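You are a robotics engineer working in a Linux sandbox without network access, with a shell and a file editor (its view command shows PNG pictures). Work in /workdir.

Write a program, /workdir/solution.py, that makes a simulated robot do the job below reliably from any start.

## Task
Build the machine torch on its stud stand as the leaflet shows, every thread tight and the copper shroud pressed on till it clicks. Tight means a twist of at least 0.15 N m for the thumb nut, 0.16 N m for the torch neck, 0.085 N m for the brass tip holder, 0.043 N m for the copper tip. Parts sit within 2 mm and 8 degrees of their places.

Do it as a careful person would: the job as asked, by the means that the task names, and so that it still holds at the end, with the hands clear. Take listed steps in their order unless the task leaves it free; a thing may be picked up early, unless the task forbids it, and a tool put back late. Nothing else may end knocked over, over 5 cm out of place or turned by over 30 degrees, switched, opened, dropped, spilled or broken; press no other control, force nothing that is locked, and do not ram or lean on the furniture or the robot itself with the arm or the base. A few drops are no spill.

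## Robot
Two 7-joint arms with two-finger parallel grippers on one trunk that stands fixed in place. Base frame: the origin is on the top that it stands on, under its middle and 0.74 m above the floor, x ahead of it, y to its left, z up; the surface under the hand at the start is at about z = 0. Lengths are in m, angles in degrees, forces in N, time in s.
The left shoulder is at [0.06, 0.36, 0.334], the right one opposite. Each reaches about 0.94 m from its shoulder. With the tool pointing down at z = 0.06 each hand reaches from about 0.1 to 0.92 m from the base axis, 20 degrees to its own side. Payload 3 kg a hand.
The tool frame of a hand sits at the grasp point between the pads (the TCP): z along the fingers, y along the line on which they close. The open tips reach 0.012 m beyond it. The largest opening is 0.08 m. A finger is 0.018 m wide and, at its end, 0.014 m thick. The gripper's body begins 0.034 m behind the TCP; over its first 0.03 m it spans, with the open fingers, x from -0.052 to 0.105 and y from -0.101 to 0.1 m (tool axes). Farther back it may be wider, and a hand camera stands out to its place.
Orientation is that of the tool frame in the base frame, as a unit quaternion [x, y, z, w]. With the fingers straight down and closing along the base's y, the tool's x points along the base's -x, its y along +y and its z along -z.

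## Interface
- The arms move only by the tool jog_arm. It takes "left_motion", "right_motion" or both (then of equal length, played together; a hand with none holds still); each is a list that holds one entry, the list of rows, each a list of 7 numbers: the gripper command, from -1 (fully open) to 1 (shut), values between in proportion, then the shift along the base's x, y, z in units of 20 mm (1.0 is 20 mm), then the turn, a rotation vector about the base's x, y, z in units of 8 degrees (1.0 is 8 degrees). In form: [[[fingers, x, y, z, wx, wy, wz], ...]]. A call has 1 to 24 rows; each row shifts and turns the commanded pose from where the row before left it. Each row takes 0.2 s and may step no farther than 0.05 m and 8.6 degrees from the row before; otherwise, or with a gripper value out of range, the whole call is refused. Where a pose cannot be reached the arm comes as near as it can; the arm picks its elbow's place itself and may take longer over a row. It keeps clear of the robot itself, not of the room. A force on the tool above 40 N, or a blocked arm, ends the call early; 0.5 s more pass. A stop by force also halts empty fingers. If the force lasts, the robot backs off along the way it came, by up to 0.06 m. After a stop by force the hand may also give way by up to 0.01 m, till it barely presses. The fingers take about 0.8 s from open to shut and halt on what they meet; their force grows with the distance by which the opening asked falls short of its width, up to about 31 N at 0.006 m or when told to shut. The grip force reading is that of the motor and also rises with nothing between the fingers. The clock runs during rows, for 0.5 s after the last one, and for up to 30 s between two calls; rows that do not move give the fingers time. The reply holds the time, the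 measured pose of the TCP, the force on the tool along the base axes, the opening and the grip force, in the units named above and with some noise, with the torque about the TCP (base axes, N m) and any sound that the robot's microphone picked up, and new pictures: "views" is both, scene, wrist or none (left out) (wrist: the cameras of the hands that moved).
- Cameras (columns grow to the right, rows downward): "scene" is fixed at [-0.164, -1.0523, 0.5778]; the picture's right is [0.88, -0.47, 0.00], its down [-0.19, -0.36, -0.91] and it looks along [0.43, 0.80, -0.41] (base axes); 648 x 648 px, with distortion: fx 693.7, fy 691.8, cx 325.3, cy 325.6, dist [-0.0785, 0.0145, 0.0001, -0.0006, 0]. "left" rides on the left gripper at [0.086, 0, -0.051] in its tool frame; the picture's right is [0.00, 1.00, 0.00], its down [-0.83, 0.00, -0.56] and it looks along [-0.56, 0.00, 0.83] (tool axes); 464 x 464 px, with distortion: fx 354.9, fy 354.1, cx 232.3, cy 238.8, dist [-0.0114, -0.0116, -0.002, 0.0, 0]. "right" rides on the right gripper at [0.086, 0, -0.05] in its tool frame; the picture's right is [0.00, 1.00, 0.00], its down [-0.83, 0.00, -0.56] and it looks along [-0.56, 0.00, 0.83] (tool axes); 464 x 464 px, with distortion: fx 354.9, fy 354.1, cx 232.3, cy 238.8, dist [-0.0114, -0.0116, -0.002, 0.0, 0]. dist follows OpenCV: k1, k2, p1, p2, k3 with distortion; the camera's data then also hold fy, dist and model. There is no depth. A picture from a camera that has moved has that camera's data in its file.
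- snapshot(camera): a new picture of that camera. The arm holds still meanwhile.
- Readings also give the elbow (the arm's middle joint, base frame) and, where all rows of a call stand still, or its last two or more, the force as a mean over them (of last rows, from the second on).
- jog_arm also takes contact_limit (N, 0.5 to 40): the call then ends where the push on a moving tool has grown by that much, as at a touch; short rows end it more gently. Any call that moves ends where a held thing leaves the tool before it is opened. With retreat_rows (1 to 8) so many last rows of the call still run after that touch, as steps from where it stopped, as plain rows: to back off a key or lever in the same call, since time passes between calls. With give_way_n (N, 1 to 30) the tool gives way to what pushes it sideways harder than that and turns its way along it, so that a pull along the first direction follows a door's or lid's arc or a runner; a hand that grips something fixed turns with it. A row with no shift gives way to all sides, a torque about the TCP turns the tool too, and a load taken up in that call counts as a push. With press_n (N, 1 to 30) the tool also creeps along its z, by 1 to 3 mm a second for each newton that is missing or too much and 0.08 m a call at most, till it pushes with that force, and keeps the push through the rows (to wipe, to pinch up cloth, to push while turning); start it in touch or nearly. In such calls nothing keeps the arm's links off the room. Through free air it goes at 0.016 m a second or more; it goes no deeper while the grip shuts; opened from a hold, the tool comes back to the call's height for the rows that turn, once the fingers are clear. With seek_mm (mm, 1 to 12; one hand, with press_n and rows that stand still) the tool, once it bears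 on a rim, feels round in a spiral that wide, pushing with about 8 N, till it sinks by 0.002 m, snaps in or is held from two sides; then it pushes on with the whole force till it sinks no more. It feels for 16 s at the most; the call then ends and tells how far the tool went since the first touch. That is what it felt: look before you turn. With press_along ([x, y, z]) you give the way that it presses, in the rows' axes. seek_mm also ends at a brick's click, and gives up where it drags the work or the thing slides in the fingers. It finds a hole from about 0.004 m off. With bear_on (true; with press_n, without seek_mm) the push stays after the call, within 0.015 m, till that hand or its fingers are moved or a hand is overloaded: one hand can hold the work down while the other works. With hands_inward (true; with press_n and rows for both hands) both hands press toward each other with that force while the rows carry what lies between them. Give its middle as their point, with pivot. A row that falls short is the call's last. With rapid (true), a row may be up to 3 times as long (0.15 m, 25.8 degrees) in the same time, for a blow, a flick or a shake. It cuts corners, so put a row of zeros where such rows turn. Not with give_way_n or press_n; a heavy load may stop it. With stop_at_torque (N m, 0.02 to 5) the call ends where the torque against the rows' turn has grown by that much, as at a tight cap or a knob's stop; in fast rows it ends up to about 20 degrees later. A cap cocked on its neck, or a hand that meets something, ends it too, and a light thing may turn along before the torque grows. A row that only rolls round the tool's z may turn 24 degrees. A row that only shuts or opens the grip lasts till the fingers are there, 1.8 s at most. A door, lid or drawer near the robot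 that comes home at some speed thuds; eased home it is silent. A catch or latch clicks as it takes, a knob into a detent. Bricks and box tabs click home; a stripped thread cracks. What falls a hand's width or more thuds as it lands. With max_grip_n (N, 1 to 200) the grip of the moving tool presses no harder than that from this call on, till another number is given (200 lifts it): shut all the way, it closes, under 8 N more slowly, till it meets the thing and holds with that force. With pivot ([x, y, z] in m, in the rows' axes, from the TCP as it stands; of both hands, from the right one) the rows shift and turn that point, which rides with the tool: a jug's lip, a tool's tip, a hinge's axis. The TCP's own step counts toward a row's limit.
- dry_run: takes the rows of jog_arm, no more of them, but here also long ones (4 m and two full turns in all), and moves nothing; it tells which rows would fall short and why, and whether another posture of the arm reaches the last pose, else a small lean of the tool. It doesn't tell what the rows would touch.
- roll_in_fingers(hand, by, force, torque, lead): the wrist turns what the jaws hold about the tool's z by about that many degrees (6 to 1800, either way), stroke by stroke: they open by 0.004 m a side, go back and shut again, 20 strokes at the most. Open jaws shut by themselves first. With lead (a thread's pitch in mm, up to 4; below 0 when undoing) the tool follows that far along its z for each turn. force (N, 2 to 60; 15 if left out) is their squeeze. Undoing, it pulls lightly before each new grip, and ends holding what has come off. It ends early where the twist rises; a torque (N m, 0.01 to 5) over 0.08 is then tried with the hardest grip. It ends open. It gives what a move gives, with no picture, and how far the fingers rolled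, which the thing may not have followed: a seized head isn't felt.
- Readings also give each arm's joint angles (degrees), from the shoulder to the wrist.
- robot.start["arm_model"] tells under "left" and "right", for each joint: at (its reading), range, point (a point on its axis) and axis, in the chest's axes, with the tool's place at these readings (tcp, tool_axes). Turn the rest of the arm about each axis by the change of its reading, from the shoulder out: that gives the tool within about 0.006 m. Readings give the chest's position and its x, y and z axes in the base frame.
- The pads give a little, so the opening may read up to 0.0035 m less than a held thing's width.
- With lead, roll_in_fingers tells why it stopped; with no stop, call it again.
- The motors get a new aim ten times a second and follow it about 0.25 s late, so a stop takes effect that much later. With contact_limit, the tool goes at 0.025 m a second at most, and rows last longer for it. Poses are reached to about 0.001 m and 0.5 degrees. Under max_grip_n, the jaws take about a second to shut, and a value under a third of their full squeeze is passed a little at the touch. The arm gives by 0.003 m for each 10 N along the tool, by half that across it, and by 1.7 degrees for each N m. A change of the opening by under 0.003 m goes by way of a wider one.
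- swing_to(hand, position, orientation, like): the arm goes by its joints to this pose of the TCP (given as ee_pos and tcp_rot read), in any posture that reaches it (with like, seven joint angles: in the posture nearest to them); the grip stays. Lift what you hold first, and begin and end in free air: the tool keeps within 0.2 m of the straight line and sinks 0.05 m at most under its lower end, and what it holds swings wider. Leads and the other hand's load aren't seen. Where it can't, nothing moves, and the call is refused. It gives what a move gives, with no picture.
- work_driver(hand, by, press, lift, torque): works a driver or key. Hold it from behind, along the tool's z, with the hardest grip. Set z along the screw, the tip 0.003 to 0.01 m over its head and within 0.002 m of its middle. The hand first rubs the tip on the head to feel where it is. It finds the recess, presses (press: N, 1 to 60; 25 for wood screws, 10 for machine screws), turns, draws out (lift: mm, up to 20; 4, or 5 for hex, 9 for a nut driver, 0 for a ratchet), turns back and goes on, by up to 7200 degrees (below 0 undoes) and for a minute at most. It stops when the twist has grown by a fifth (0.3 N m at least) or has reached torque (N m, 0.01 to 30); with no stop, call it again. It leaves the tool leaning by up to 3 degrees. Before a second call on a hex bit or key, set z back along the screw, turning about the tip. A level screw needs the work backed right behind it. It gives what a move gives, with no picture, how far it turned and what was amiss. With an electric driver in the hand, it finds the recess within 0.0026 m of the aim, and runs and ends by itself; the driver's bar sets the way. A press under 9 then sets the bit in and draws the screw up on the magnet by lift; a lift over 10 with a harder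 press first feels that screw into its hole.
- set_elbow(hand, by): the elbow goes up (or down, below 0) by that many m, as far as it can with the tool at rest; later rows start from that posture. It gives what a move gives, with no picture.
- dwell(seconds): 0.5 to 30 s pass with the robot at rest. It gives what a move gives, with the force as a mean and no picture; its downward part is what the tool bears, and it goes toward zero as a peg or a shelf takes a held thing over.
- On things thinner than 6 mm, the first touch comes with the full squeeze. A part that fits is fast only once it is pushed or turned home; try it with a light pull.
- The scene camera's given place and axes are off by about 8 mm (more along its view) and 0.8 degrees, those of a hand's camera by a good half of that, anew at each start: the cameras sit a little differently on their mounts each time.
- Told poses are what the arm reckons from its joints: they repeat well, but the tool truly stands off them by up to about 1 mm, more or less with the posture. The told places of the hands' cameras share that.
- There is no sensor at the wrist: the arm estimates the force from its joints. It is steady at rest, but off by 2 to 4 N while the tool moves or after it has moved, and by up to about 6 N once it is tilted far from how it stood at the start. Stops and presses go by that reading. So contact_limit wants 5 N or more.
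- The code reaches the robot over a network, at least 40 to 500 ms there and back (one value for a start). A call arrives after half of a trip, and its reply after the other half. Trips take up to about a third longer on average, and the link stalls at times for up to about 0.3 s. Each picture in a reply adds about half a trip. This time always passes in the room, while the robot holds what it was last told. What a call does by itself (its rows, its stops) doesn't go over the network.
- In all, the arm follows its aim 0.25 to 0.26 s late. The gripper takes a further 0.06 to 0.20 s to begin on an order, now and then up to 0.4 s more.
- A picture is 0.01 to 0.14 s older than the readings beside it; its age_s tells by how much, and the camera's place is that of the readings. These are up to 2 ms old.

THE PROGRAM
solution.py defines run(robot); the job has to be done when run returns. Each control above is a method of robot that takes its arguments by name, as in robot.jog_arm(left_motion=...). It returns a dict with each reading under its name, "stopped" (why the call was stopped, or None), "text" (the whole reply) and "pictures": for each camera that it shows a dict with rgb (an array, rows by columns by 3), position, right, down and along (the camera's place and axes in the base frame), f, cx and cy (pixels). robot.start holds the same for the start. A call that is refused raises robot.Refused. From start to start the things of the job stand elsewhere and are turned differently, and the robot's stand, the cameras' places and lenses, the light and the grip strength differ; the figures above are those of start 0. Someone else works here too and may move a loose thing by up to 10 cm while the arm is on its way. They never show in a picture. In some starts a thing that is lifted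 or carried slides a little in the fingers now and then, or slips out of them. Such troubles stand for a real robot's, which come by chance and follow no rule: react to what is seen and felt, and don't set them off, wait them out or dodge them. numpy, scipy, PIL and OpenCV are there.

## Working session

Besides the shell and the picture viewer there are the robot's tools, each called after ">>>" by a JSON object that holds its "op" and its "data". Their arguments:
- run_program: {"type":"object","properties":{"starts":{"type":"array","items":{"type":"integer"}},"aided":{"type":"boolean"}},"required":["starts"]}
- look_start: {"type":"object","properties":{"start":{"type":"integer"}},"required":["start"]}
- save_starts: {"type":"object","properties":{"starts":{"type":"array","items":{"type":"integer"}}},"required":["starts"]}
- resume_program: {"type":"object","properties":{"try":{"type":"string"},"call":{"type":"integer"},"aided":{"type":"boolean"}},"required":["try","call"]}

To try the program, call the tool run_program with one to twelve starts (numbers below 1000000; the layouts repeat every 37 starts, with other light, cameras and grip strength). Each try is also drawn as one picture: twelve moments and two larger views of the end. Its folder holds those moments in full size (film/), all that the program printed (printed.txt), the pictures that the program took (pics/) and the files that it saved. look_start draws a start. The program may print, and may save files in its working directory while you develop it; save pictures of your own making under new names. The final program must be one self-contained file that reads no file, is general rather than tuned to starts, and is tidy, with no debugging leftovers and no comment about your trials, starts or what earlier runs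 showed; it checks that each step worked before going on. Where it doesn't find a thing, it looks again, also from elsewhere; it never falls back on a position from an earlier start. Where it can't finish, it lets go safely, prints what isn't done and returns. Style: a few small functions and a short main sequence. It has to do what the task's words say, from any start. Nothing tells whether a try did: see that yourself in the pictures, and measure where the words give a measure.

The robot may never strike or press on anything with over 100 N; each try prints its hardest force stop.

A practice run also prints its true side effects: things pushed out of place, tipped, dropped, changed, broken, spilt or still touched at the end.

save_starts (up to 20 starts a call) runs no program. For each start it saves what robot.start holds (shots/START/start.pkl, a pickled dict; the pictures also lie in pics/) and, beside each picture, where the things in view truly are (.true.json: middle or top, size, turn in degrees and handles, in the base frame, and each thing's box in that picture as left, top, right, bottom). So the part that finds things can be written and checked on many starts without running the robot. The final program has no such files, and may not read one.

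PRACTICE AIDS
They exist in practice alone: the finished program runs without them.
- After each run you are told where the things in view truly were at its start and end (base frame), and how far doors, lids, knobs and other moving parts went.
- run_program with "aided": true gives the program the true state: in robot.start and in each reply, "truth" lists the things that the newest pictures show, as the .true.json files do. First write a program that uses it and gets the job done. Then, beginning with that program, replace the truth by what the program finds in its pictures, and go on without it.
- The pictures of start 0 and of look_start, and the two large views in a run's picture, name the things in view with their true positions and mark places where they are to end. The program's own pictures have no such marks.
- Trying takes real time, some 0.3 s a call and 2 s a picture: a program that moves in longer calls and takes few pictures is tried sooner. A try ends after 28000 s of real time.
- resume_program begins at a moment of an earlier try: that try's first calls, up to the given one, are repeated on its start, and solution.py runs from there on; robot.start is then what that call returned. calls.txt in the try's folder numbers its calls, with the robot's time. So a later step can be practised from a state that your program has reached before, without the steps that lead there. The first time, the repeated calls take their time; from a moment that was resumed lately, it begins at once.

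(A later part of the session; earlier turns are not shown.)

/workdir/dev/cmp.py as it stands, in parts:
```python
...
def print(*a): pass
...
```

```bash
cd /workdir; cat src/g_work.py src/h_build.py
```

```text
# ------------------------------------------------------------------ handling

STILL = [[1, 0, 0, 0, 0, 0, 0]] * 2   # rows in which a hand that holds something stands still
FIRM = 31                             # N


@dataclass
class Place:
    """Where a part is to go: its seats, how far above them it begins to go on and ends, and the thing under them."""
    seats: np.ndarray
    entry: float = 0.0
    base: Thing = None


def squeeze(kind):
    return FIRM if kind in PLATES + LONG_PARTS else 16 if kind == "insulator ring" else 25


def home_in(arm, thing, hold, others):
    """From the standoff, measures the part on the way in, and brings the open fingers round it."""
    level = angle(thing.axis, UP) % 90 < 0.1 or angle(thing.axis, UP) % 90 > 89.9
    spread = (1.5, 1.5, 1) + (0.001 if level else 1.5,) * 2 + (3,)
    known = replace(thing)
    arm.slide(backed(thing.T @ hold, STANDOFF))
    views = look_across(arm)
    for back in (STANDOFF, 0.03):
        if back < STANDOFF:
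            arm.slide(backed(thing.T @ hold, back))
        views.append(look(arm))
        seen = track(known, views, spread, others)
        note('   home_in', round(seen.score, 2), round(rate(seen, views[-1:], others), 2), ((seen.middle - known.middle) * 1000).round(1), turn_of(seen.T[:3, :3] @ known.T[:3, :3].T).round(1), off_truth(arm.cell, seen))
        if rate(seen, views[-1:], others) < LIKELY * min(1, views[-1].outline(seen, others)[-1] / 0.6):
            raise Mishap(f"the {thing.kind} is not where it was")
        thing.T = seen.T
    arm.slide(backed(thing.T @ hold, 0.012), contact_limit=10)
    arm.slide(thing.T @ hold, contact_limit=8)
    if apart(arm.T, thing.T @ hold)[0] > 2 * MM:
        raise Mishap(f"the fingers do not get round the {thing.kind}")
    return views


def grip(arm, thing, width):
    """Shuts the fingers on the part, which is the arm's load from then on."""
    arm.set_fingers(0, max_grip_n=squeeze(thing.kind))
    if not width - 3.5 * MM < arm.gap < width + 2.5 * MM:
        arm.set_fingers(opening_for(thing.kind))
        raise Mishap(f"the fingers did not shut on the {thing.kind}")
    arm.load = Thing(thing.kind, inv(arm.T) @ thing.T)
    arm.load.T[1, 3] -= arm.load.middle[1]


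def check_grip(arm, view, pushed=False):
    """Measures how the load sits in the fingers. It slides up or down; that it has turned needs a push or clear signs."""
    known, pads = arm.carried[0], arm.T @ pose([0, 0, 6 * MM])
    x, _, z = 0.05 + 3 * np.abs(pads[2, :3])
    yaw, others = 0.001 if known.shape.round else 0.5, arm.cell.around(known)
    slid = track(known, [view], (x, 0.5, z, 0.05, 0.1, yaw), others, pads)
    turned = track(known, [view], (x + 0.5, 0.5, z + 0.5, 0.5, 8, yaw), others, pads)
    seen = turned if turned.score > slid.score * (1.15 if pushed else 1.4) else slid
    note('   check_grip', round(slid.score, 2), round(turned.score, 2), ((slid.middle - known.middle) @ pads[:3, :3] * 1000).round(1), ((turned.middle - known.middle) @ pads[:3, :3] * 1000).round(1), (turn_of(turned.T[:3, :3] @ known.T[:3, :3].T) @ pads[:3, :3]).round(1)[1], 'TURNED' * (seen is turned), off_truth(arm.cell, seen))
    if seen.score < LIKELY * min(1, view.outline(seen, others)[-1] / 0.6):
        raise Mishap(f"the {known.kind} has shifted in the fingers")
    if seen is slid and np.abs((seen.middle - known.middle) @ pads[:3, [0, 2]]).max() < 1.5 * MM:
        seen = fit(known, [view], (0.03, 0.4, 0.03, 0.05, 0.1, yaw), others, pads)
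    arm.load.T = inv(arm.T) @ seen.T


def lift(arm):
    """Raises the load till it is clear of what it stood on or between."""
    cell, held = arm.cell, arm.carried[0]
    rises = np.arange(0.015, 0.13, 0.005)
    gaps = cell.distance(apply(held.T, held.shape.skin) + rises[:, None, None] * UP).min(1)
    arm.slide(shifted(arm.T, rises[np.argmax(gaps > 0.012)] * UP), speed=0.4)
    arm.back_off(0.03)
    check_grip(arm, look(arm))


def let_go(arm):
    """Opens the fingers and draws the hand back. Gives the part that it held."""
    thing, arm.load = arm.carried[0], None
    arm.set_fingers(opening_for(thing.kind))
    arm.back_off(0.015, speed=0.3)
    arm.back_off(0.045)
    return thing


def pick(cell, thing, plan):
    _, arm, posture, thing.T, hold = plan
    note('PICK', thing.kind, arm.side, round(plan[0], 1), hold["pitch"], (hold["T"][:3, 3] * 1000).round(1), round(float(tilt_of(thing.T @ hold["T"]))))
    arm.other.make_room(thing.middle)
    arm.set_fingers(opening_for(thing.kind))
    if not arm.travel(posture):
        raise Mishap(f"the hand finds no way to the {thing.kind}")
    home_in(arm, thing, hold["T"], cell.around(thing))
    grip(arm, thing, hold["width"])
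    cell.things.remove(thing)
    lift(arm)
    return arm


def hand_over(giver, seats):
    """Passes the load to the other hand, which takes it so that it can go on the seats."""
    taker, kind = giver.other, giver.load.kind
    taker.set_fingers(opening_for(kind))
    for (giver_q, taker_q, giver.load.T, hold), _ in zip(plan_handover(giver, seats), range(6)):
        note('HANDOVER', giver_q.round(), taker_q.round(), hold["pitch"], (hold["T"][:3, 3] * 1000).round(1))
        taker.make_room(giver.chain.forward(giver_q)[0][0, :3, 3])
        if giver.travel(giver_q) and taker.travel(taker_q):
            break
    else:
        raise Mishap(f"the hands find no way to pass the {kind} on")
    check_grip(giver, look(giver))
    thing = giver.carried[0]
    home_in(taker, thing, hold["T"], [])
    grip(taker, thing, hold["width"])
    let_go(giver)
    taker.back_off(0.03)
    giver.make_room(seats[0, :3, 3])
    check_grip(taker, look(taker))
    return taker


def aim(arm, place, seat):
    """Brings the load over the seat, measuring both by the camera. Gives the seat as this hand sees it."""
    cell, base, seen = arm.cell, place.base, seat
    high = clear_height(cell, seat, arm.load.kind)
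    arm.slide(lookout(seat @ inv(arm.load.T), high))
    views = look_across(arm) if base else []
    for heights in ([high, place.entry + 0.006], [place.entry + 0.003]):
        views.append(look(arm))
        check_grip(arm, views[-1])
        if base:
            found = track(base, views, (1.2, 1.2, 0.8, 0.001, 0.001, 0.001 if base.shape.round else 0.5), cell.around(base))
            note('   aim', len(views), round(found.score, 2), ((found.middle - base.middle) * 1000).round(1), turn_of(found.T[:3, :3] @ base.T[:3, :3].T).round(2))
            seen = found.T @ inv(base.T) @ seat
        for height in heights:
            arm.slide(shifted(seen, height * UP) @ inv(arm.load.T))
    return seen


def lower(arm, seat, entry):
    """Lowers the load till it meets something; if that is a rim, feels for the hole. Tells whether it is down."""
    def height():
        return arm.carried[0].T[2, 3] - seat[2, 3]

    enough = np.clip(entry / 2, 1.7 * MM, 3 * MM) if entry else 4 * MM
    arm.slide(shifted(seat, -2.5 * MM * UP) @ inv(arm.load.T), speed=0.08, contact_limit=6)
    note('   lower', round(height() * 1000, 1), 'of', round(entry * 1000, 1), ((arm.carried[0].T[:2, 3] - seat[:2, 3]) * 1000).round(1))
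    for _ in range(2 if entry else 0):
        if height() > enough:
            arm.jog(STILL, press_n=8, seek_mm=3, press_along=[0, 0, -1])
            check_grip(arm, look(arm), pushed=True)
            note('   sought', round(height() * 1000, 1), ((arm.carried[0].T[:2, 3] - seat[:2, 3]) * 1000).round(1))
            if angle(arm.carried[0].axis, seat[:3, 2]) > 6:
                return False
        if enough < height() < entry - 3 * MM:
            arm.slide(shifted(arm.T, -(height() + 2 * MM) * UP), speed=0.08, contact_limit=12)
            note('   lower', round(height() * 1000, 1))
    return height() < enough


def put(arm, place):
    """Brings the load onto its place, by way of the other hand if need be. Gives the arm that holds it, and the seat."""
    ways = ways_to_put(arm, arm.load, place.seats)
    if not ways:
        arm = hand_over(arm, place.seats)
        ways = ways_to_put(arm, arm.load, place.seats)
    arm.other.make_room(place.seats[0, :3, 3])
    seat = next((seat for posture, seat in ways if arm.travel(posture)), None)
    if seat is None:
        raise Mishap(f"the hand finds no way to set the {arm.load.kind} down")
    note('PUT', arm.load.kind, arm.side, arm.q.round())
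    for _ in range(3):
        seen = aim(arm, place, seat)
        if lower(arm, seen, place.entry):
            return arm, seen
        rise = clear_height(arm.cell, seat, arm.load.kind) + seat[2, 3] - arm.carried[0].T[2, 3]
        arm.slide(shifted(arm.T, rise * UP), speed=0.3)
    raise Mishap(f"the {arm.load.kind} does not go on")


def blockers(cell, thing, seats):
    """The loose parts that keep this one from going to the seats, and else a plan to pick it."""
    found = in_the_way(cell, thing, -MM) + ([] if seats is None else in_the_way(cell, Thing(thing.kind, seats[0]), 4 * MM))
    found = [other for other in found if other is not thing]
    plan = None if found else plan_pick(cell, thing, seats, [thing])
    if found or plan:
        return found, plan
    places = np.array([thing.middle] + ([] if seats is None else [seats[0, :3, 3]]))
    near = sorted((other for other in cell.loose if other is not thing),
                  key=lambda other: other.distance(places, 0.2).min() - other.box[1][2] / 2)
    for count in (1, 2, 4):
        if plan_pick(cell, thing, seats, [thing] + near[:count]):
            return near[:count][::-1], None
    raise Mishap(f"the hands have no room for the {thing.kind}")


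def fetch(cell, thing, seats=None, waiting=()):
    """Takes the part up for the seats, after setting aside what is in its way. Gives the arm that holds it."""
    for _ in range(5):
        inspect(cell, thing)
        found, plan = blockers(cell, thing, seats)
        if plan:
            return pick(cell, thing, plan)
        found = [other for other in found if other not in waiting]
        if not found:
            break
        note('ASIDE', found[0].kind, found[0].middle.round(3))
        put_away(fetch(cell, found[0], None, (*waiting, thing)))
    raise Mishap(f"the {thing.kind} is shut in")


def put_away(arm):
    """Sets the load down on a free spot, level if the hand can do that."""
    cell, kind = arm.cell, arm.load.kind
    hanging = Thing(kind, pose(arm.T[:3, 3], DOWN) @ arm.load.T)
    for resting in (levelled(hanging), hanging):
        seats = free_seats(cell, resting)
        arm.other.make_room(seats[0, :3, 3])
        for posture, seat in ways_to_put(arm, arm.load, seats):
            if arm.travel(posture):
                arm.slide(shifted(seat, 0.012 * UP) @ inv(arm.load.T), speed=0.5, contact_limit=8)
                lower(arm, seat, 0)
                cell.things.append(replace(let_go(arm), score=LIKELY))
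                return
    raise Mishap(f"the {arm.side} hand finds no place to lay the {kind} down")

# ------------------------------------------------------------------ the torch

@dataclass(frozen=True)
class Thread:
    start: float   # the height in mm at which the part rests on it, not yet turned
    pitch: float
    tight: float   # N m
    tool: float    # the height of the tool over the part's bottom, in mm


@dataclass(frozen=True)
class Step:
    """A part, what it is aimed by, and the heights in mm at which its bottom begins to go on and ends."""
    kind: str
    base: str
    entry: float
    seat: float
    x: float = 0
    y: float = 0
    thread: Thread = None

    def pose(self, cell, height=None):
        return cell.built[0].T @ pose(np.array([self.x, self.y, self.seat if height is None else height]) * MM)

    def place(self, cell):
        end = self.seat if self.thread is None else self.thread.start
        turns = pose(R=turn(UP, np.arange(0, 360, 15))) if self.kind == "brass tip holder" else symmetries(self.kind)
        base = next((thing for thing in cell.built if thing.kind == self.base), None)
        return Place(self.pose(cell, end) @ turns, (self.entry - end) * MM, base)


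STEPS = [
    Step("insulating plate", "stand", 84.7, 21.9),
    Step("spring housing", "stand", 84.7, 29.8),
    *[Step("die spring", "spring housing", 45.8, 34, x, y) for x, y in POCKETS],
    Step("neck plate", "stand", 84.7, 46),
    *[Step("thumb nut", "neck plate", 84.7, 67.8, x, 0, Thread(74.3, 1.0, 0.15, 17.5)) for x in STUDS],
    Step("torch neck", "neck plate", 83.5, 72.1, thread=Thread(78.4, 2.0, 0.16, 66)),
    Step("insulator ring", "torch neck", 156, 140.2),
    Step("brass tip holder", "torch neck", 156, 148.7, thread=Thread(152.9, 1.25, 0.085, 20)),
    Step("gas diffuser", "brass tip holder", 172.7, 148.8),
    Step("copper tip", "torch neck", 172.7, 166, thread=Thread(169.4, 1.0, 0.043, 21)),
    Step("copper shroud", "torch neck", 195, 139.8),
]
STROKE = 240   # degrees that the wrist turns in one go


def roll(arm, degrees, pitch=0.0, step=24, **options):
    """Turns the tool about its own axis, clockwise for degrees above 0, following a thread of that pitch."""
    n, z = max(1, math.ceil(abs(degrees) / step)), arm.aim[:3, 2]
    row = [1 - arm.opening / 0.04, *(z * pitch * MM * degrees / 360 / n / 0.02).tolist(), *(z * degrees / n / 8).tolist()]
    return arm.jog([row] * n, **options)


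class Screwing:
    """Screws a part home that rests on its thread, stroke by stroke, watching it go down."""

    def __init__(self, cell, part, step):
        self.cell, self.part, self.step, self.thread = cell, part, step, step.thread
        self.arm = max(cell.arms, key=lambda arm: np.linalg.norm(part.middle - arm.foot))
        self.hold = pose([0, 0, self.thread.tool * MM], DOWN)
        self.others = cell.around(part)
        self.start = self.seat = None

    @property
    def height(self):
        return self.part.T[2, 3] - self.seat

    def come_down(self):
        """Brings the open hand round the part, with the wrist wound back."""
        arm, part = self.arm, self.part
        arm.other.make_room(part.middle)
        arm.set_fingers(opening_for(part.kind))
        poses = part.T @ symmetries(part.kind)
        index, Q = arm.chain.postures(backed(poses @ self.hold, STANDOFF), ELBOWS[:1] + [10, 0, -15, 0, 0, 0, 0])
        k = np.argmin(np.abs(arm.chain.wound(Q) - 42))
        if not arm.travel(Q[k]):
            raise Mishap(f"the hand finds no way to the {part.kind}")
        part.T = poses[index[k]]
        views = home_in(arm, part, self.hold, self.others)
        base = self.step.place(self.cell).base
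        seen = track(base, views, (1.2, 1.2, 1, 0.001, 0.001, 0.5), self.cell.around(base))
        self.start, self.seat = arm.T, self.step.seat * MM + seen.T[2, 3] - base.T[2, 3]
        note('   come_down', arm.q.round(), 'height', round(self.height * 1000, 2), 'base', round(seen.score, 2), ((seen.middle - base.middle) * 1000).round(1))

    def wind_back(self):
        """Opens the fingers, turns back, measures the part, and gets ready to grip it again. Gives the degrees turned."""
        arm, part = self.arm, self.part
        arm.set_fingers(opening_for(part.kind))
        turned = (turn_of(arm.T[:3, :3] @ self.start[:3, :3].T) @ self.start[:3, 2] + 60) % 360 - 60
        roll(arm, -turned)
        yaw = 0.001 if part.shape.round else 20
        seen = track(part, [look(arm)], (0.15, 0.15, 1.2, 0.001, 0.001, yaw), self.others)
        part.T = min(seen.T @ symmetries(part.kind), key=lambda T: apart(T @ self.hold, self.start)[1] + 1000 * (
            arm.chain.wound(arm.q) + turn_of((T @ self.hold)[:3, :3] @ arm.T[:3, :3].T) @ arm.T[:3, 2] < 5))
        note('   stroke', round(turned), 'height', round(self.height * 1000, 2), round(seen.score, 2), arm.q.round(), off_truth(self.cell, part))
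        if seen.score < LIKELY:
            raise Mishap(f"the {part.kind} has come off its thread")
        if abs(arm.q[2]) > 45:
            arm.back_off(STANDOFF)
            self.come_down()
        else:
            arm.slide(part.T @ self.hold)
        return turned

    def run_down(self):
        """Turns the part with a light grip till it is on its seat and sinks no more."""
        heights, stroke = [self.height], self.thread.pitch * MM * STROKE / 360
        while len(heights) < 5 or heights[-5] - heights[-1] > stroke:
            idle = len(heights) > 2 and heights[-3] - heights[-1] < stroke
            if idle and self.height < 1.5 * MM:
                return
            self.arm.set_fingers(0, max_grip_n=14)
            roll(self.arm, STROKE, self.thread.pitch, stop_at_torque=0.15, **({"press_n": 5} if idle else {}))
            self.wind_back()
            heights.append(self.height)
        raise Mishap(f"the {self.part.kind} does not run down its thread")

    def tighten(self):
        """Turns on with a firm grip till the twist is over the least, and then till the fingers slip."""
        arm = self.arm
        for _ in range(3):
            arm.set_fingers(0, max_grip_n=FIRM)
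            reply = roll(arm, 120, self.thread.pitch, step=5, stop_at_torque=self.thread.tight + 0.025)
            note('   twist', reply["stopped"], reply[arm.side + "_moment"])
            if "torque" in str(reply["stopped"]):
                roll(arm, 50, step=5)
                arm.set_fingers(opening_for(self.part.kind))
                return
            self.wind_back()
        raise Mishap(f"the {self.part.kind} does not get tight")

    def finish(self):
        self.come_down()
        self.run_down()
        self.tighten()
        self.arm.back_off(0.015, speed=0.3)
        self.arm.back_off(0.045)
        seat = self.step.pose(self.cell)
        self.part.T = pose(seat[:3, 3], track(self.part, [look(self.arm)], (0.3, 0.3, 0.5, 0.001, 0.001, 20), self.others).T[:3, :3])


def press_home(arm, since):
    """Presses the shroud on till it clicks."""
    for force in (12, 25):
        arm.jog(STILL * 2, press_n=force, press_along=[0, 0, -1])
        if any("snap" in sound or "click" in sound for sound in arm.cell.sounds[since:]):
            return
    raise Mishap("the copper shroud does not click")


def check_placed(cell, part, views):
    """Makes sure that the part is at its place, by the views at hand or else from two other sides."""
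    others = cell.around(part)
    for closer in [False] * bool(views) + [True]:
        views = views_round(cell, part.middle, 0.145 + part.shape.size) if closer else views
        seen = track(part, views, (0.4 + closer, 0.4 + closer, 3, 2, 2, 1), others)
        sights = [(view, view.unexplained(others)) for view in views]
        rival = settle_on(part.kind, climb(part.kind, part.middle, sights, others), views, others)
        note('   in place', round(seen.score, 2), ((seen.middle - part.middle) * 1000).round(1), round(angle(seen.axis, part.axis), 1), 'rival', round(rival.score, 2), ((rival.middle - part.middle) * 1000).round(1), round(angle(rival.axis, UP)), off_truth(cell, part))
        seen = rival if rival.score > 1.15 * seen.score else seen
        slant = math.sin(math.radians(angle(seen.axis, part.axis)))
        if seen.score > LIKELY and np.linalg.norm(seen.middle - part.middle) < 2.5 * MM and slant < 0.12:
            return
    cell.in_work, cell.last_seen = None, part.middle * [1, 1, 0]
    part.T, part.score = seen.T, seen.score
    if seen.score < SURE:
        cell.things.remove(part)
    raise Mishap(f"the {part.kind} is not in its place")


def set_in(cell, step):
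    """Fetches the step's part and leaves it on its place. Gives the arm that did it."""
    place, since = step.place(cell), len(cell.sounds)
    arm, seat = put(fetch(cell, find(cell, step.kind), place.seats), place)
    if step.kind == "copper shroud":
        press_home(arm, since)
    let_go(arm)
    cell.in_work = Thing(step.kind, seat if seat[2, 2] > 0 else seat @ symmetries(step.kind)[-1])
    cell.things.append(cell.in_work)
    return arm


def mount(cell, step):
    """Does one step of the leaflet. After a mishap it goes on with a part that is on already."""
    views = [] if cell.in_work else [look(set_in(cell, step))]
    part = cell.in_work
    check_placed(cell, part, views)
    if step.thread:
        Screwing(cell, part, step).finish()
    part.T[:3, 3], cell.in_work = step.pose(cell)[:3, 3], None
    cell.built.append(part)


def recover(cell):
    """Gets both hands empty and into free air."""
    for arm in cell.arms:
        if arm.load is None and arm.margin(arm.q)[0] < 0:
            arm.set_fingers(max(arm.gap + 6 * MM, arm.opening))
            arm.back_off(0.06)
    for arm in cell.arms:
        if arm.load is not None:
            put_away(arm)


def persist(cell, job, *arguments):
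    """Does the job, with new tries after mishaps."""
    for cell.mishaps in range(8):
        try:
            if cell.mishaps:
                recover(cell)
            return job(cell, *arguments)
        except (Mishap, cell.robot.Refused) as mishap:
            print("trying again:", mishap)
            note('MISHAP', mishap)
    raise Failed("too many mishaps")


def shut_in_later(cell, thing):
    """Whether the loose part would be much harder to get at beside what is built before it."""
    if cell.built[0].distance(thing.middle[None], 0.2)[0] > 0.11:
        return False
    steps = STEPS[:max(i for i, step in enumerate(STEPS) if step.kind == thing.kind) + 1]
    seats, loose, things = steps[-1].place(cell).seats, cell.loose, cell.things
    now = plan_pick(cell, thing, seats, loose)
    cell.things = things + [Thing(step.kind, step.pose(cell)) for step in steps[:-1]]
    later = plan_pick(cell, thing, seats, loose)
    cell.things = things
    return now is not None and (later is None or later[0] > now[0] + 5)


def clear_the_stand(cell):
    """Sets aside the parts that stand too near the stand."""
    for thing in sorted(cell.loose, key=lambda thing: -thing.box[1][2]):
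        if thing in cell.things and shut_in_later(cell, thing):
            note('ASIDE', thing.kind, thing.middle.round(3))
            put_away(fetch(cell, thing))


def get_bearings(cell):
    """Finds the leaflet, the stand, the boards and the parts, keeping high over the table till then."""
    clutter = Thing("clutter", pose([0.3, 0, 0]))
    cell.things = [clutter, Thing("leaflet's strip", pose([0.57, 0, 0]))]
    leaflet = read_leaflet(cell)
    cell.things = [clutter, leaflet]
    known, views = [leaflet] + [Thing("robot's foot", pose(arm.foot)) for arm in cell.arms], []
    for offset in (0, 0.08):
        if any(lacking(kind, known) for kind in FIXTURES + PARTS):
            views += survey(cell, offset)
            take_stock(views, known)
    cell.things, cell.built = known, [thing for thing in known if thing.kind == "stand"]
    if not cell.built:
        raise Failed("the stand is not in sight")


def stand_clear(cell):
    """Takes both hands, empty, away from the work."""
    try:
        recover(cell)
        for arm in cell.arms:
            arm.make_room(cell.built[0].middle if cell.built else 0.4 * X)
    except (Failed, Mishap) as failure:
        print("the hands may not be clear:", failure)


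def run(robot):
    cell = Cell(robot)
    try:
        get_bearings(cell)
        persist(cell, clear_the_stand)
        for step in STEPS:
            persist(cell, mount, step)
        print("the torch is built")
    except Failed as failure:
        print(f"stopped: {failure}. Not done:", ", ".join(step.kind for step in STEPS[max(0, len(cell.built) - 1):]))
    stand_clear(cell)
```

```bash
cd /workdir; cat dev/cmp.py; cat dev/ed.py; ls /tmp/cmp_*; cat > /tmp/ev.py <<'E'
import pickle,glob,numpy as np,collections
R=[r for f in sorted(glob.glob('/tmp/cmp_028_start*.pkl')) for r in pickle.load(open(f,'rb'))]
print(len(R), {k:(type(v).__name__) for k,v in R[0].items()})
G=collections.defaultdict(list)
for r in R: G[(r['fn'],r['kind'])].append(r)
for k in sorted(G):
    g=G[k]
    def q(key):
        v=np.array([x[key] for x in g if x.get(key) is not None and np.ndim(x[key])==0],float)
        return '%.2f/%.2f/%.2f'%(v.min(),np.median(v),v.max()) if len(v) else '-'
    print('%-12s %-17s n=%3d old %s new %s last %s neg %s'%(k[0],k[1],len(g),q('old'),q('new'),q('last'),q('neg')))
E
python3 /tmp/ev.py
```

```text
"old against new ratings on a run's close-ups"
import sys,re,os,glob
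exec(open('/workdir/dev/replay.py').read())
import pickle,copy
N={'__name__':'<run_path>'}; exec(open('/tmp/sol.py').read(),N)
def nv(v):
    w=object.__new__(N['View']); w.__dict__.update(v.__dict__); return w
OUT=[]
rng=np.random.default_rng(0)
def err(t):
    n=CELL_N(); 
    while n>0 and 'truth' not in CALLS[n][2]: n-=1
    return min([np.linalg.norm(np.array(x['centre'])-t.middle) for x in CALLS[n][2]['truth'] if x['name']==t.kind]+[0.099])*1000
_track=track
def track(thing,views,spread,others,about=None):
    r=_track(thing,views,spread,others,about); fn=sys._getframe(1).f_code.co_name
    if not(fn=='check_grip' and spread[4]>1):
        V=[nv(v) for v in views]; s=N['track'](thing,V,spread,others,about)
        off=Thing(thing.kind,shifted(thing.T,heading(rng.uniform(0,360))*0.7*thing.shape.width+0.004*UP)); f=N['track'](off,V,spread,others,None if about is None else about)
        last=lambda t:N['rate'](t,V[-1:],others,0.5)/max(0.05,min(1,V[-1].outline(t,others)[-1]/0.6))
        OUT.append(dict(run=RUN,n=CELL_N(),fn=fn,kind=r.kind,old=r.score,new=s.score,last=last(s),neg=last(f),negd=np.linalg.norm(f.middle-r.middle)*1000,d=(s.middle-r.middle)*1000,eo=err(r),en=err(s),crop=crop(views[-1],s,160) if last(s)<0.25 else None))
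    return r
_so=settle_on
def settle_on(kind,middles,views,others):
    r=_so(kind,middles,views,others); fn=sys._getframe(1).f_code.co_name
    if fn!='check_placed':
        s=N['settle_on'](kind,middles,[nv(v) for v in views],others)
        OUT.append(dict(run=RUN,n=CELL_N(),fn=fn,kind=r.kind,old=r.score,new=s.score,last=s.score,neg=0,negd=0,d=(s.middle-r.middle)*1000,eo=err(r),en=err(s),crop=crop(views[-1],s,160) if (s.score<0.3)==(err(s)<5) else None))
    return r
_Tape=Tape
class Tape(_Tape):
    def __init__(s,*a): _Tape.__init__(s,*a); globals()['CELL_N']=lambda:s.n
def print(*a): pass
states=sorted(int(f.split('_')[-1][:-4]) for f in glob.glob(f'/workdir/runs/{RUN}/state_*.pkl'))
for a,b in zip(states,states[1:]+[max(CALLS)]):
    try: replay(b)
    except AssertionError as e: pass
pickle.dump(OUT,open(f'/tmp/cmp_{RUN}.pkl','wb'))
def sub(f,a,b):
    f='/workdir/src/'+[x for x in __import__('os').listdir('/workdir/src') if x.startswith(f)][0] if len(f)==1 else f
    s=open(f).read(); assert s.count(a)==1,(f,a,s.count(a)); open(f,'w').write(s.replace(a,b))
def put(f,start,end,new):
    "replaces from start up to (not including) end"
    f='/workdir/src/'+[x for x in __import__('os').listdir('/workdir/src') if x.startswith(f)][0]
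    s=open(f).read(); assert s.count(start)==1,(f,start,s.count(start)); i=s.index(start); j=s.index(end,i+1) if end else len(s); open(f,'w').write(s[:i]+new+s[j:])
/tmp/cmp_028_start40.pkl
/tmp/cmp_028_start42.pkl
/tmp/cmp_028_start43.pkl
/tmp/cmp_028_start44.pkl
/tmp/cmp_028_start45.pkl
/tmp/cmp_028_start51.pkl
/tmp/cmp_028_start70.pkl
/tmp/cmp_028_start71.pkl
1580 {'run': 'str', 'n': 'int', 'fn': 'str', 'kind': 'str', 'old': 'float64', 'new': 'float64', 'last': 'float64', 'neg': 'int', 'negd': 'int', 'd': 'ndarray', 'eo': 'float64', 'en': 'float64', 'crop': 'NoneType'}
aim          brass tip holder  n=  8 old 0.56/0.71/0.85 new 0.57/0.77/0.91 last 0.62/0.73/0.92 neg 0.03/0.37/0.51
aim          neck plate        n= 33 old 0.20/0.35/0.51 new 0.29/0.48/0.64 last 0.21/0.47/0.59 neg 0.01/0.06/0.14
aim          spring housing    n= 68 old 0.33/0.50/0.63 new 0.44/0.64/0.83 last 0.31/0.63/0.82 neg 0.01/0.04/0.41
aim          stand             n= 48 old 0.10/0.47/0.60 new 0.06/0.39/0.56 last 0.20/0.43/0.80 neg 0.01/0.04/0.43
aim          torch neck        n= 38 old 0.00/0.47/0.66 new 0.00/0.64/0.75 last 0.00/0.62/0.76 neg 0.00/0.05/0.20
candidates   copper tip        n=  1 old 0.77/0.77/0.77 new 0.49/0.49/0.49 last 0.49/0.49/0.49 neg 0.00/0.00/0.00
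candidates   die spring        n=  6 old 0.15/0.70/0.74 new 0.08/0.59/0.68 last 0.08/0.59/0.68 neg 0.00/0.00/0.00
candidates   thumb nut         n= 30 old 0.16/0.27/0.38 new 0.03/0.06/0.14 last 0.03/0.06/0.14 neg 0.00/0.00/0.00
candidates   torch neck        n= 62 old 0.01/0.02/0.52 new 0.00/0.01/0.43 last 0.00/0.01/0.43 neg 0.00/0.00/0.00
check_grip   brass tip holder  n= 13 old 0.64/0.81/0.93 new 0.67/0.85/0.93 last 0.67/0.85/0.93 neg 0.12/0.16/0.50
check_grip   copper shroud     n= 26 old 0.24/0.50/0.81 new 0.25/0.53/0.85 last 0.25/0.56/0.89 neg 0.00/0.07/0.16
check_grip   copper tip        n= 13 old 0.29/0.63/0.73 new 0.33/0.55/0.78 last 0.44/0.62/0.78 neg 0.04/0.20/0.41
check_grip   die spring        n=116 old 0.29/0.60/0.80 new 0.25/0.61/0.85 last 0.25/0.61/0.85 neg 0.00/0.06/0.60
check_grip   gas diffuser      n= 15 old 0.21/0.53/0.63 new 0.45/0.61/0.67 last 0.45/0.61/0.67 neg 0.06/0.08/0.26
check_grip   insulating plate  n= 26 old 0.21/0.42/0.83 new 0.09/0.28/0.86 last 0.09/0.28/0.86 neg 0.01/0.04/0.17
check_grip   insulator ring    n= 13 old 0.24/0.45/0.50 new 0.49/0.54/0.65 last 0.49/0.54/0.65 neg 0.04/0.05/0.34
check_grip   neck plate        n= 26 old 0.26/0.39/0.54 new 0.24/0.40/0.67 last 0.24/0.40/0.67 neg 0.05/0.09/0.22
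check_grip   spring housing    n= 25 old 0.30/0.55/0.73 new 0.39/0.68/0.83 last 0.39/0.69/0.83 neg 0.02/0.05/0.12
check_grip   thumb nut         n= 52 old 0.00/0.41/0.53 new 0.19/0.46/0.65 last 0.19/0.46/0.65 neg 0.04/0.13/0.31
check_grip   torch neck        n= 14 old 0.17/0.52/0.71 new 0.34/0.58/0.76 last 0.34/0.58/0.76 neg 0.04/0.07/0.14
check_placed brass tip holder  n=  4 old 0.66/0.68/0.87 new 0.59/0.72/0.85 last 0.59/0.72/0.85 neg 0.01/0.08/0.34
check_placed copper shroud     n=  4 old 0.66/0.68/0.80 new 0.82/0.84/0.94 last 0.82/0.84/0.94 neg 0.03/0.04/0.06
check_placed copper tip        n=  4 old 0.67/0.85/0.94 new 0.56/0.82/0.88 last 0.56/0.82/0.88 neg 0.00/0.07/0.49
check_placed die spring        n= 40 old 0.45/0.67/0.77 new 0.38/0.62/0.78 last 0.38/0.62/0.78 neg 0.00/0.09/0.67
check_placed gas diffuser      n=  4 old 0.37/0.40/0.43 new 0.52/0.53/0.56 last 0.52/0.53/0.56 neg 0.03/0.05/0.15
check_placed insulating plate  n=  8 old 0.64/0.76/0.86 new 0.49/0.68/0.84 last 0.49/0.68/0.84 neg 0.02/0.04/0.18
check_placed insulator ring    n=  4 old 0.69/0.77/0.79 new 0.62/0.74/0.78 last 0.62/0.74/0.78 neg 0.00/0.03/0.03
check_placed neck plate        n=  8 old 0.40/0.48/0.53 new 0.42/0.58/0.63 last 0.42/0.58/0.63 neg 0.04/0.08/0.11
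check_placed spring housing    n=  9 old 0.38/0.56/0.64 new 0.41/0.70/0.86 last 0.41/0.70/0.86 neg 0.03/0.06/0.08
check_placed thumb nut         n= 28 old 0.25/0.37/0.46 new 0.40/0.52/0.65 last 0.40/0.57/0.69 neg 0.01/0.08/0.18
check_placed torch neck        n=  5 old 0.55/0.74/0.81 new 0.63/0.75/0.77 last 0.63/0.75/0.77 neg 0.05/0.06/0.12
come_down    neck plate        n= 24 old 0.23/0.39/0.52 new 0.34/0.50/0.58 last 0.34/0.45/0.59 neg 0.02/0.04/0.13
come_down    torch neck        n=  8 old 0.39/0.57/0.61 new 0.58/0.71/0.77 last 0.59/0.72/0.79 neg 0.01/0.03/0.11
finish       brass tip holder  n=  4 old 0.71/0.75/0.89 new 0.75/0.77/0.86 last 0.75/0.77/0.86 neg 0.02/0.04/0.05
finish       copper tip        n=  4 old 0.70/0.77/0.83 new 0.66/0.75/0.84 last 0.66/0.75/0.84 neg 0.01/0.02/0.21
finish       thumb nut         n= 10 old 0.30/0.45/0.57 new 0.46/0.66/0.79 last 0.46/0.66/0.79 neg 0.01/0.03/0.08
finish       torch neck        n=  4 old 0.48/0.68/0.70 new 0.65/0.71/0.76 last 0.65/0.71/0.76 neg 0.02/0.04/0.06
home_in      brass tip holder  n= 18 old 0.45/0.75/0.92 new 0.63/0.75/0.90 last 0.64/0.78/0.93 neg 0.02/0.65/0.93
home_in      copper shroud     n= 16 old 0.61/0.70/0.80 new 0.47/0.65/0.80 last 0.46/0.68/0.80 neg 0.01/0.03/0.08
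home_in      copper tip        n= 18 old 0.55/0.78/0.86 new 0.55/0.66/0.84 last 0.46/0.70/0.88 neg 0.29/0.62/0.87
home_in      die spring        n= 89 old 0.14/0.70/0.87 new 0.16/0.58/0.82 last 0.02/0.60/0.86 neg 0.02/0.48/0.85
home_in      gas diffuser      n= 12 old 0.55/0.77/0.88 new 0.50/0.77/0.85 last 0.54/0.73/0.84 neg 0.01/0.09/0.43
home_in      insulating plate  n= 20 old 0.44/0.71/0.83 new 0.26/0.59/0.82 last 0.06/0.59/0.81 neg 0.01/0.02/0.08
home_in      insulator ring    n= 10 old 0.68/0.74/0.79 new 0.64/0.73/0.76 last 0.60/0.71/0.77 neg 0.02/0.06/0.29
home_in      neck plate        n= 16 old 0.34/0.57/0.75 new 0.44/0.54/0.72 last 0.41/0.50/0.75 neg 0.02/0.05/0.17
home_in      spring housing    n= 16 old 0.51/0.72/0.78 new 0.49/0.71/0.81 last 0.44/0.71/0.83 neg 0.02/0.05/0.45
home_in      thumb nut         n= 99 old 0.11/0.46/0.81 new 0.02/0.50/0.82 last 0.02/0.50/0.84 neg 0.01/0.07/0.26
home_in      torch neck        n= 22 old 0.38/0.69/0.77 new 0.33/0.68/0.77 last 0.37/0.64/0.76 neg 0.01/0.04/0.15
refresh      brass tip holder  n= 16 old 0.41/0.79/0.88 new 0.25/0.71/0.82 last 0.25/0.71/0.82 neg 0.00/0.00/0.00
refresh      copper shroud     n= 19 old 0.61/0.75/0.85 new 0.50/0.66/0.85 last 0.50/0.66/0.85 neg 0.00/0.00/0.00
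refresh      copper tip        n= 15 old 0.38/0.78/0.84 new 0.33/0.63/0.82 last 0.33/0.63/0.82 neg 0.00/0.00/0.00
refresh      die spring        n= 64 old 0.00/0.67/0.82 new 0.00/0.53/0.73 last 0.00/0.53/0.73 neg 0.00/0.00/0.00
refresh      gas diffuser      n= 14 old 0.61/0.67/0.87 new 0.58/0.63/0.89 last 0.58/0.63/0.89 neg 0.00/0.00/0.00
refresh      insulating plate  n= 11 old 0.65/0.74/0.85 new 0.58/0.68/0.81 last 0.58/0.68/0.81 neg 0.00/0.00/0.00
refresh      insulator ring    n= 15 old 0.42/0.75/0.80 new 0.39/0.72/0.79 last 0.39/0.72/0.79 neg 0.00/0.00/0.00
refresh      neck plate        n= 12 old 0.34/0.51/0.72 new 0.33/0.49/0.68 last 0.33/0.49/0.68 neg 0.00/0.00/0.00
refresh      spring housing    n=  9 old 0.61/0.73/0.80 new 0.60/0.72/0.80 last 0.60/0.72/0.80 neg 0.00/0.00/0.00
refresh      thumb nut         n= 42 old 0.17/0.45/0.79 new 0.03/0.40/0.77 last 0.03/0.40/0.77 neg 0.00/0.00/0.00
refresh      torch neck        n=  9 old 0.20/0.52/0.76 new 0.11/0.46/0.66 last 0.11/0.46/0.66 neg 0.00/0.00/0.00
wind_back    brass tip holder  n= 25 old 0.67/0.81/0.89 new 0.71/0.84/0.95 last 0.71/0.84/0.95 neg 0.03/0.08/0.28
wind_back    copper tip        n= 27 old 0.62/0.79/0.91 new 0.54/0.83/0.94 last 0.54/0.83/0.94 neg 0.01/0.07/0.28
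wind_back    thumb nut         n=131 old 0.20/0.45/0.55 new 0.24/0.59/0.74 last 0.24/0.59/0.74 neg 0.02/0.09/0.24
wind_back    torch neck        n= 30 old 0.55/0.61/0.65 new 0.56/0.68/0.77 last 0.56/0.68/0.77 neg 0.03/0.05/0.12
```

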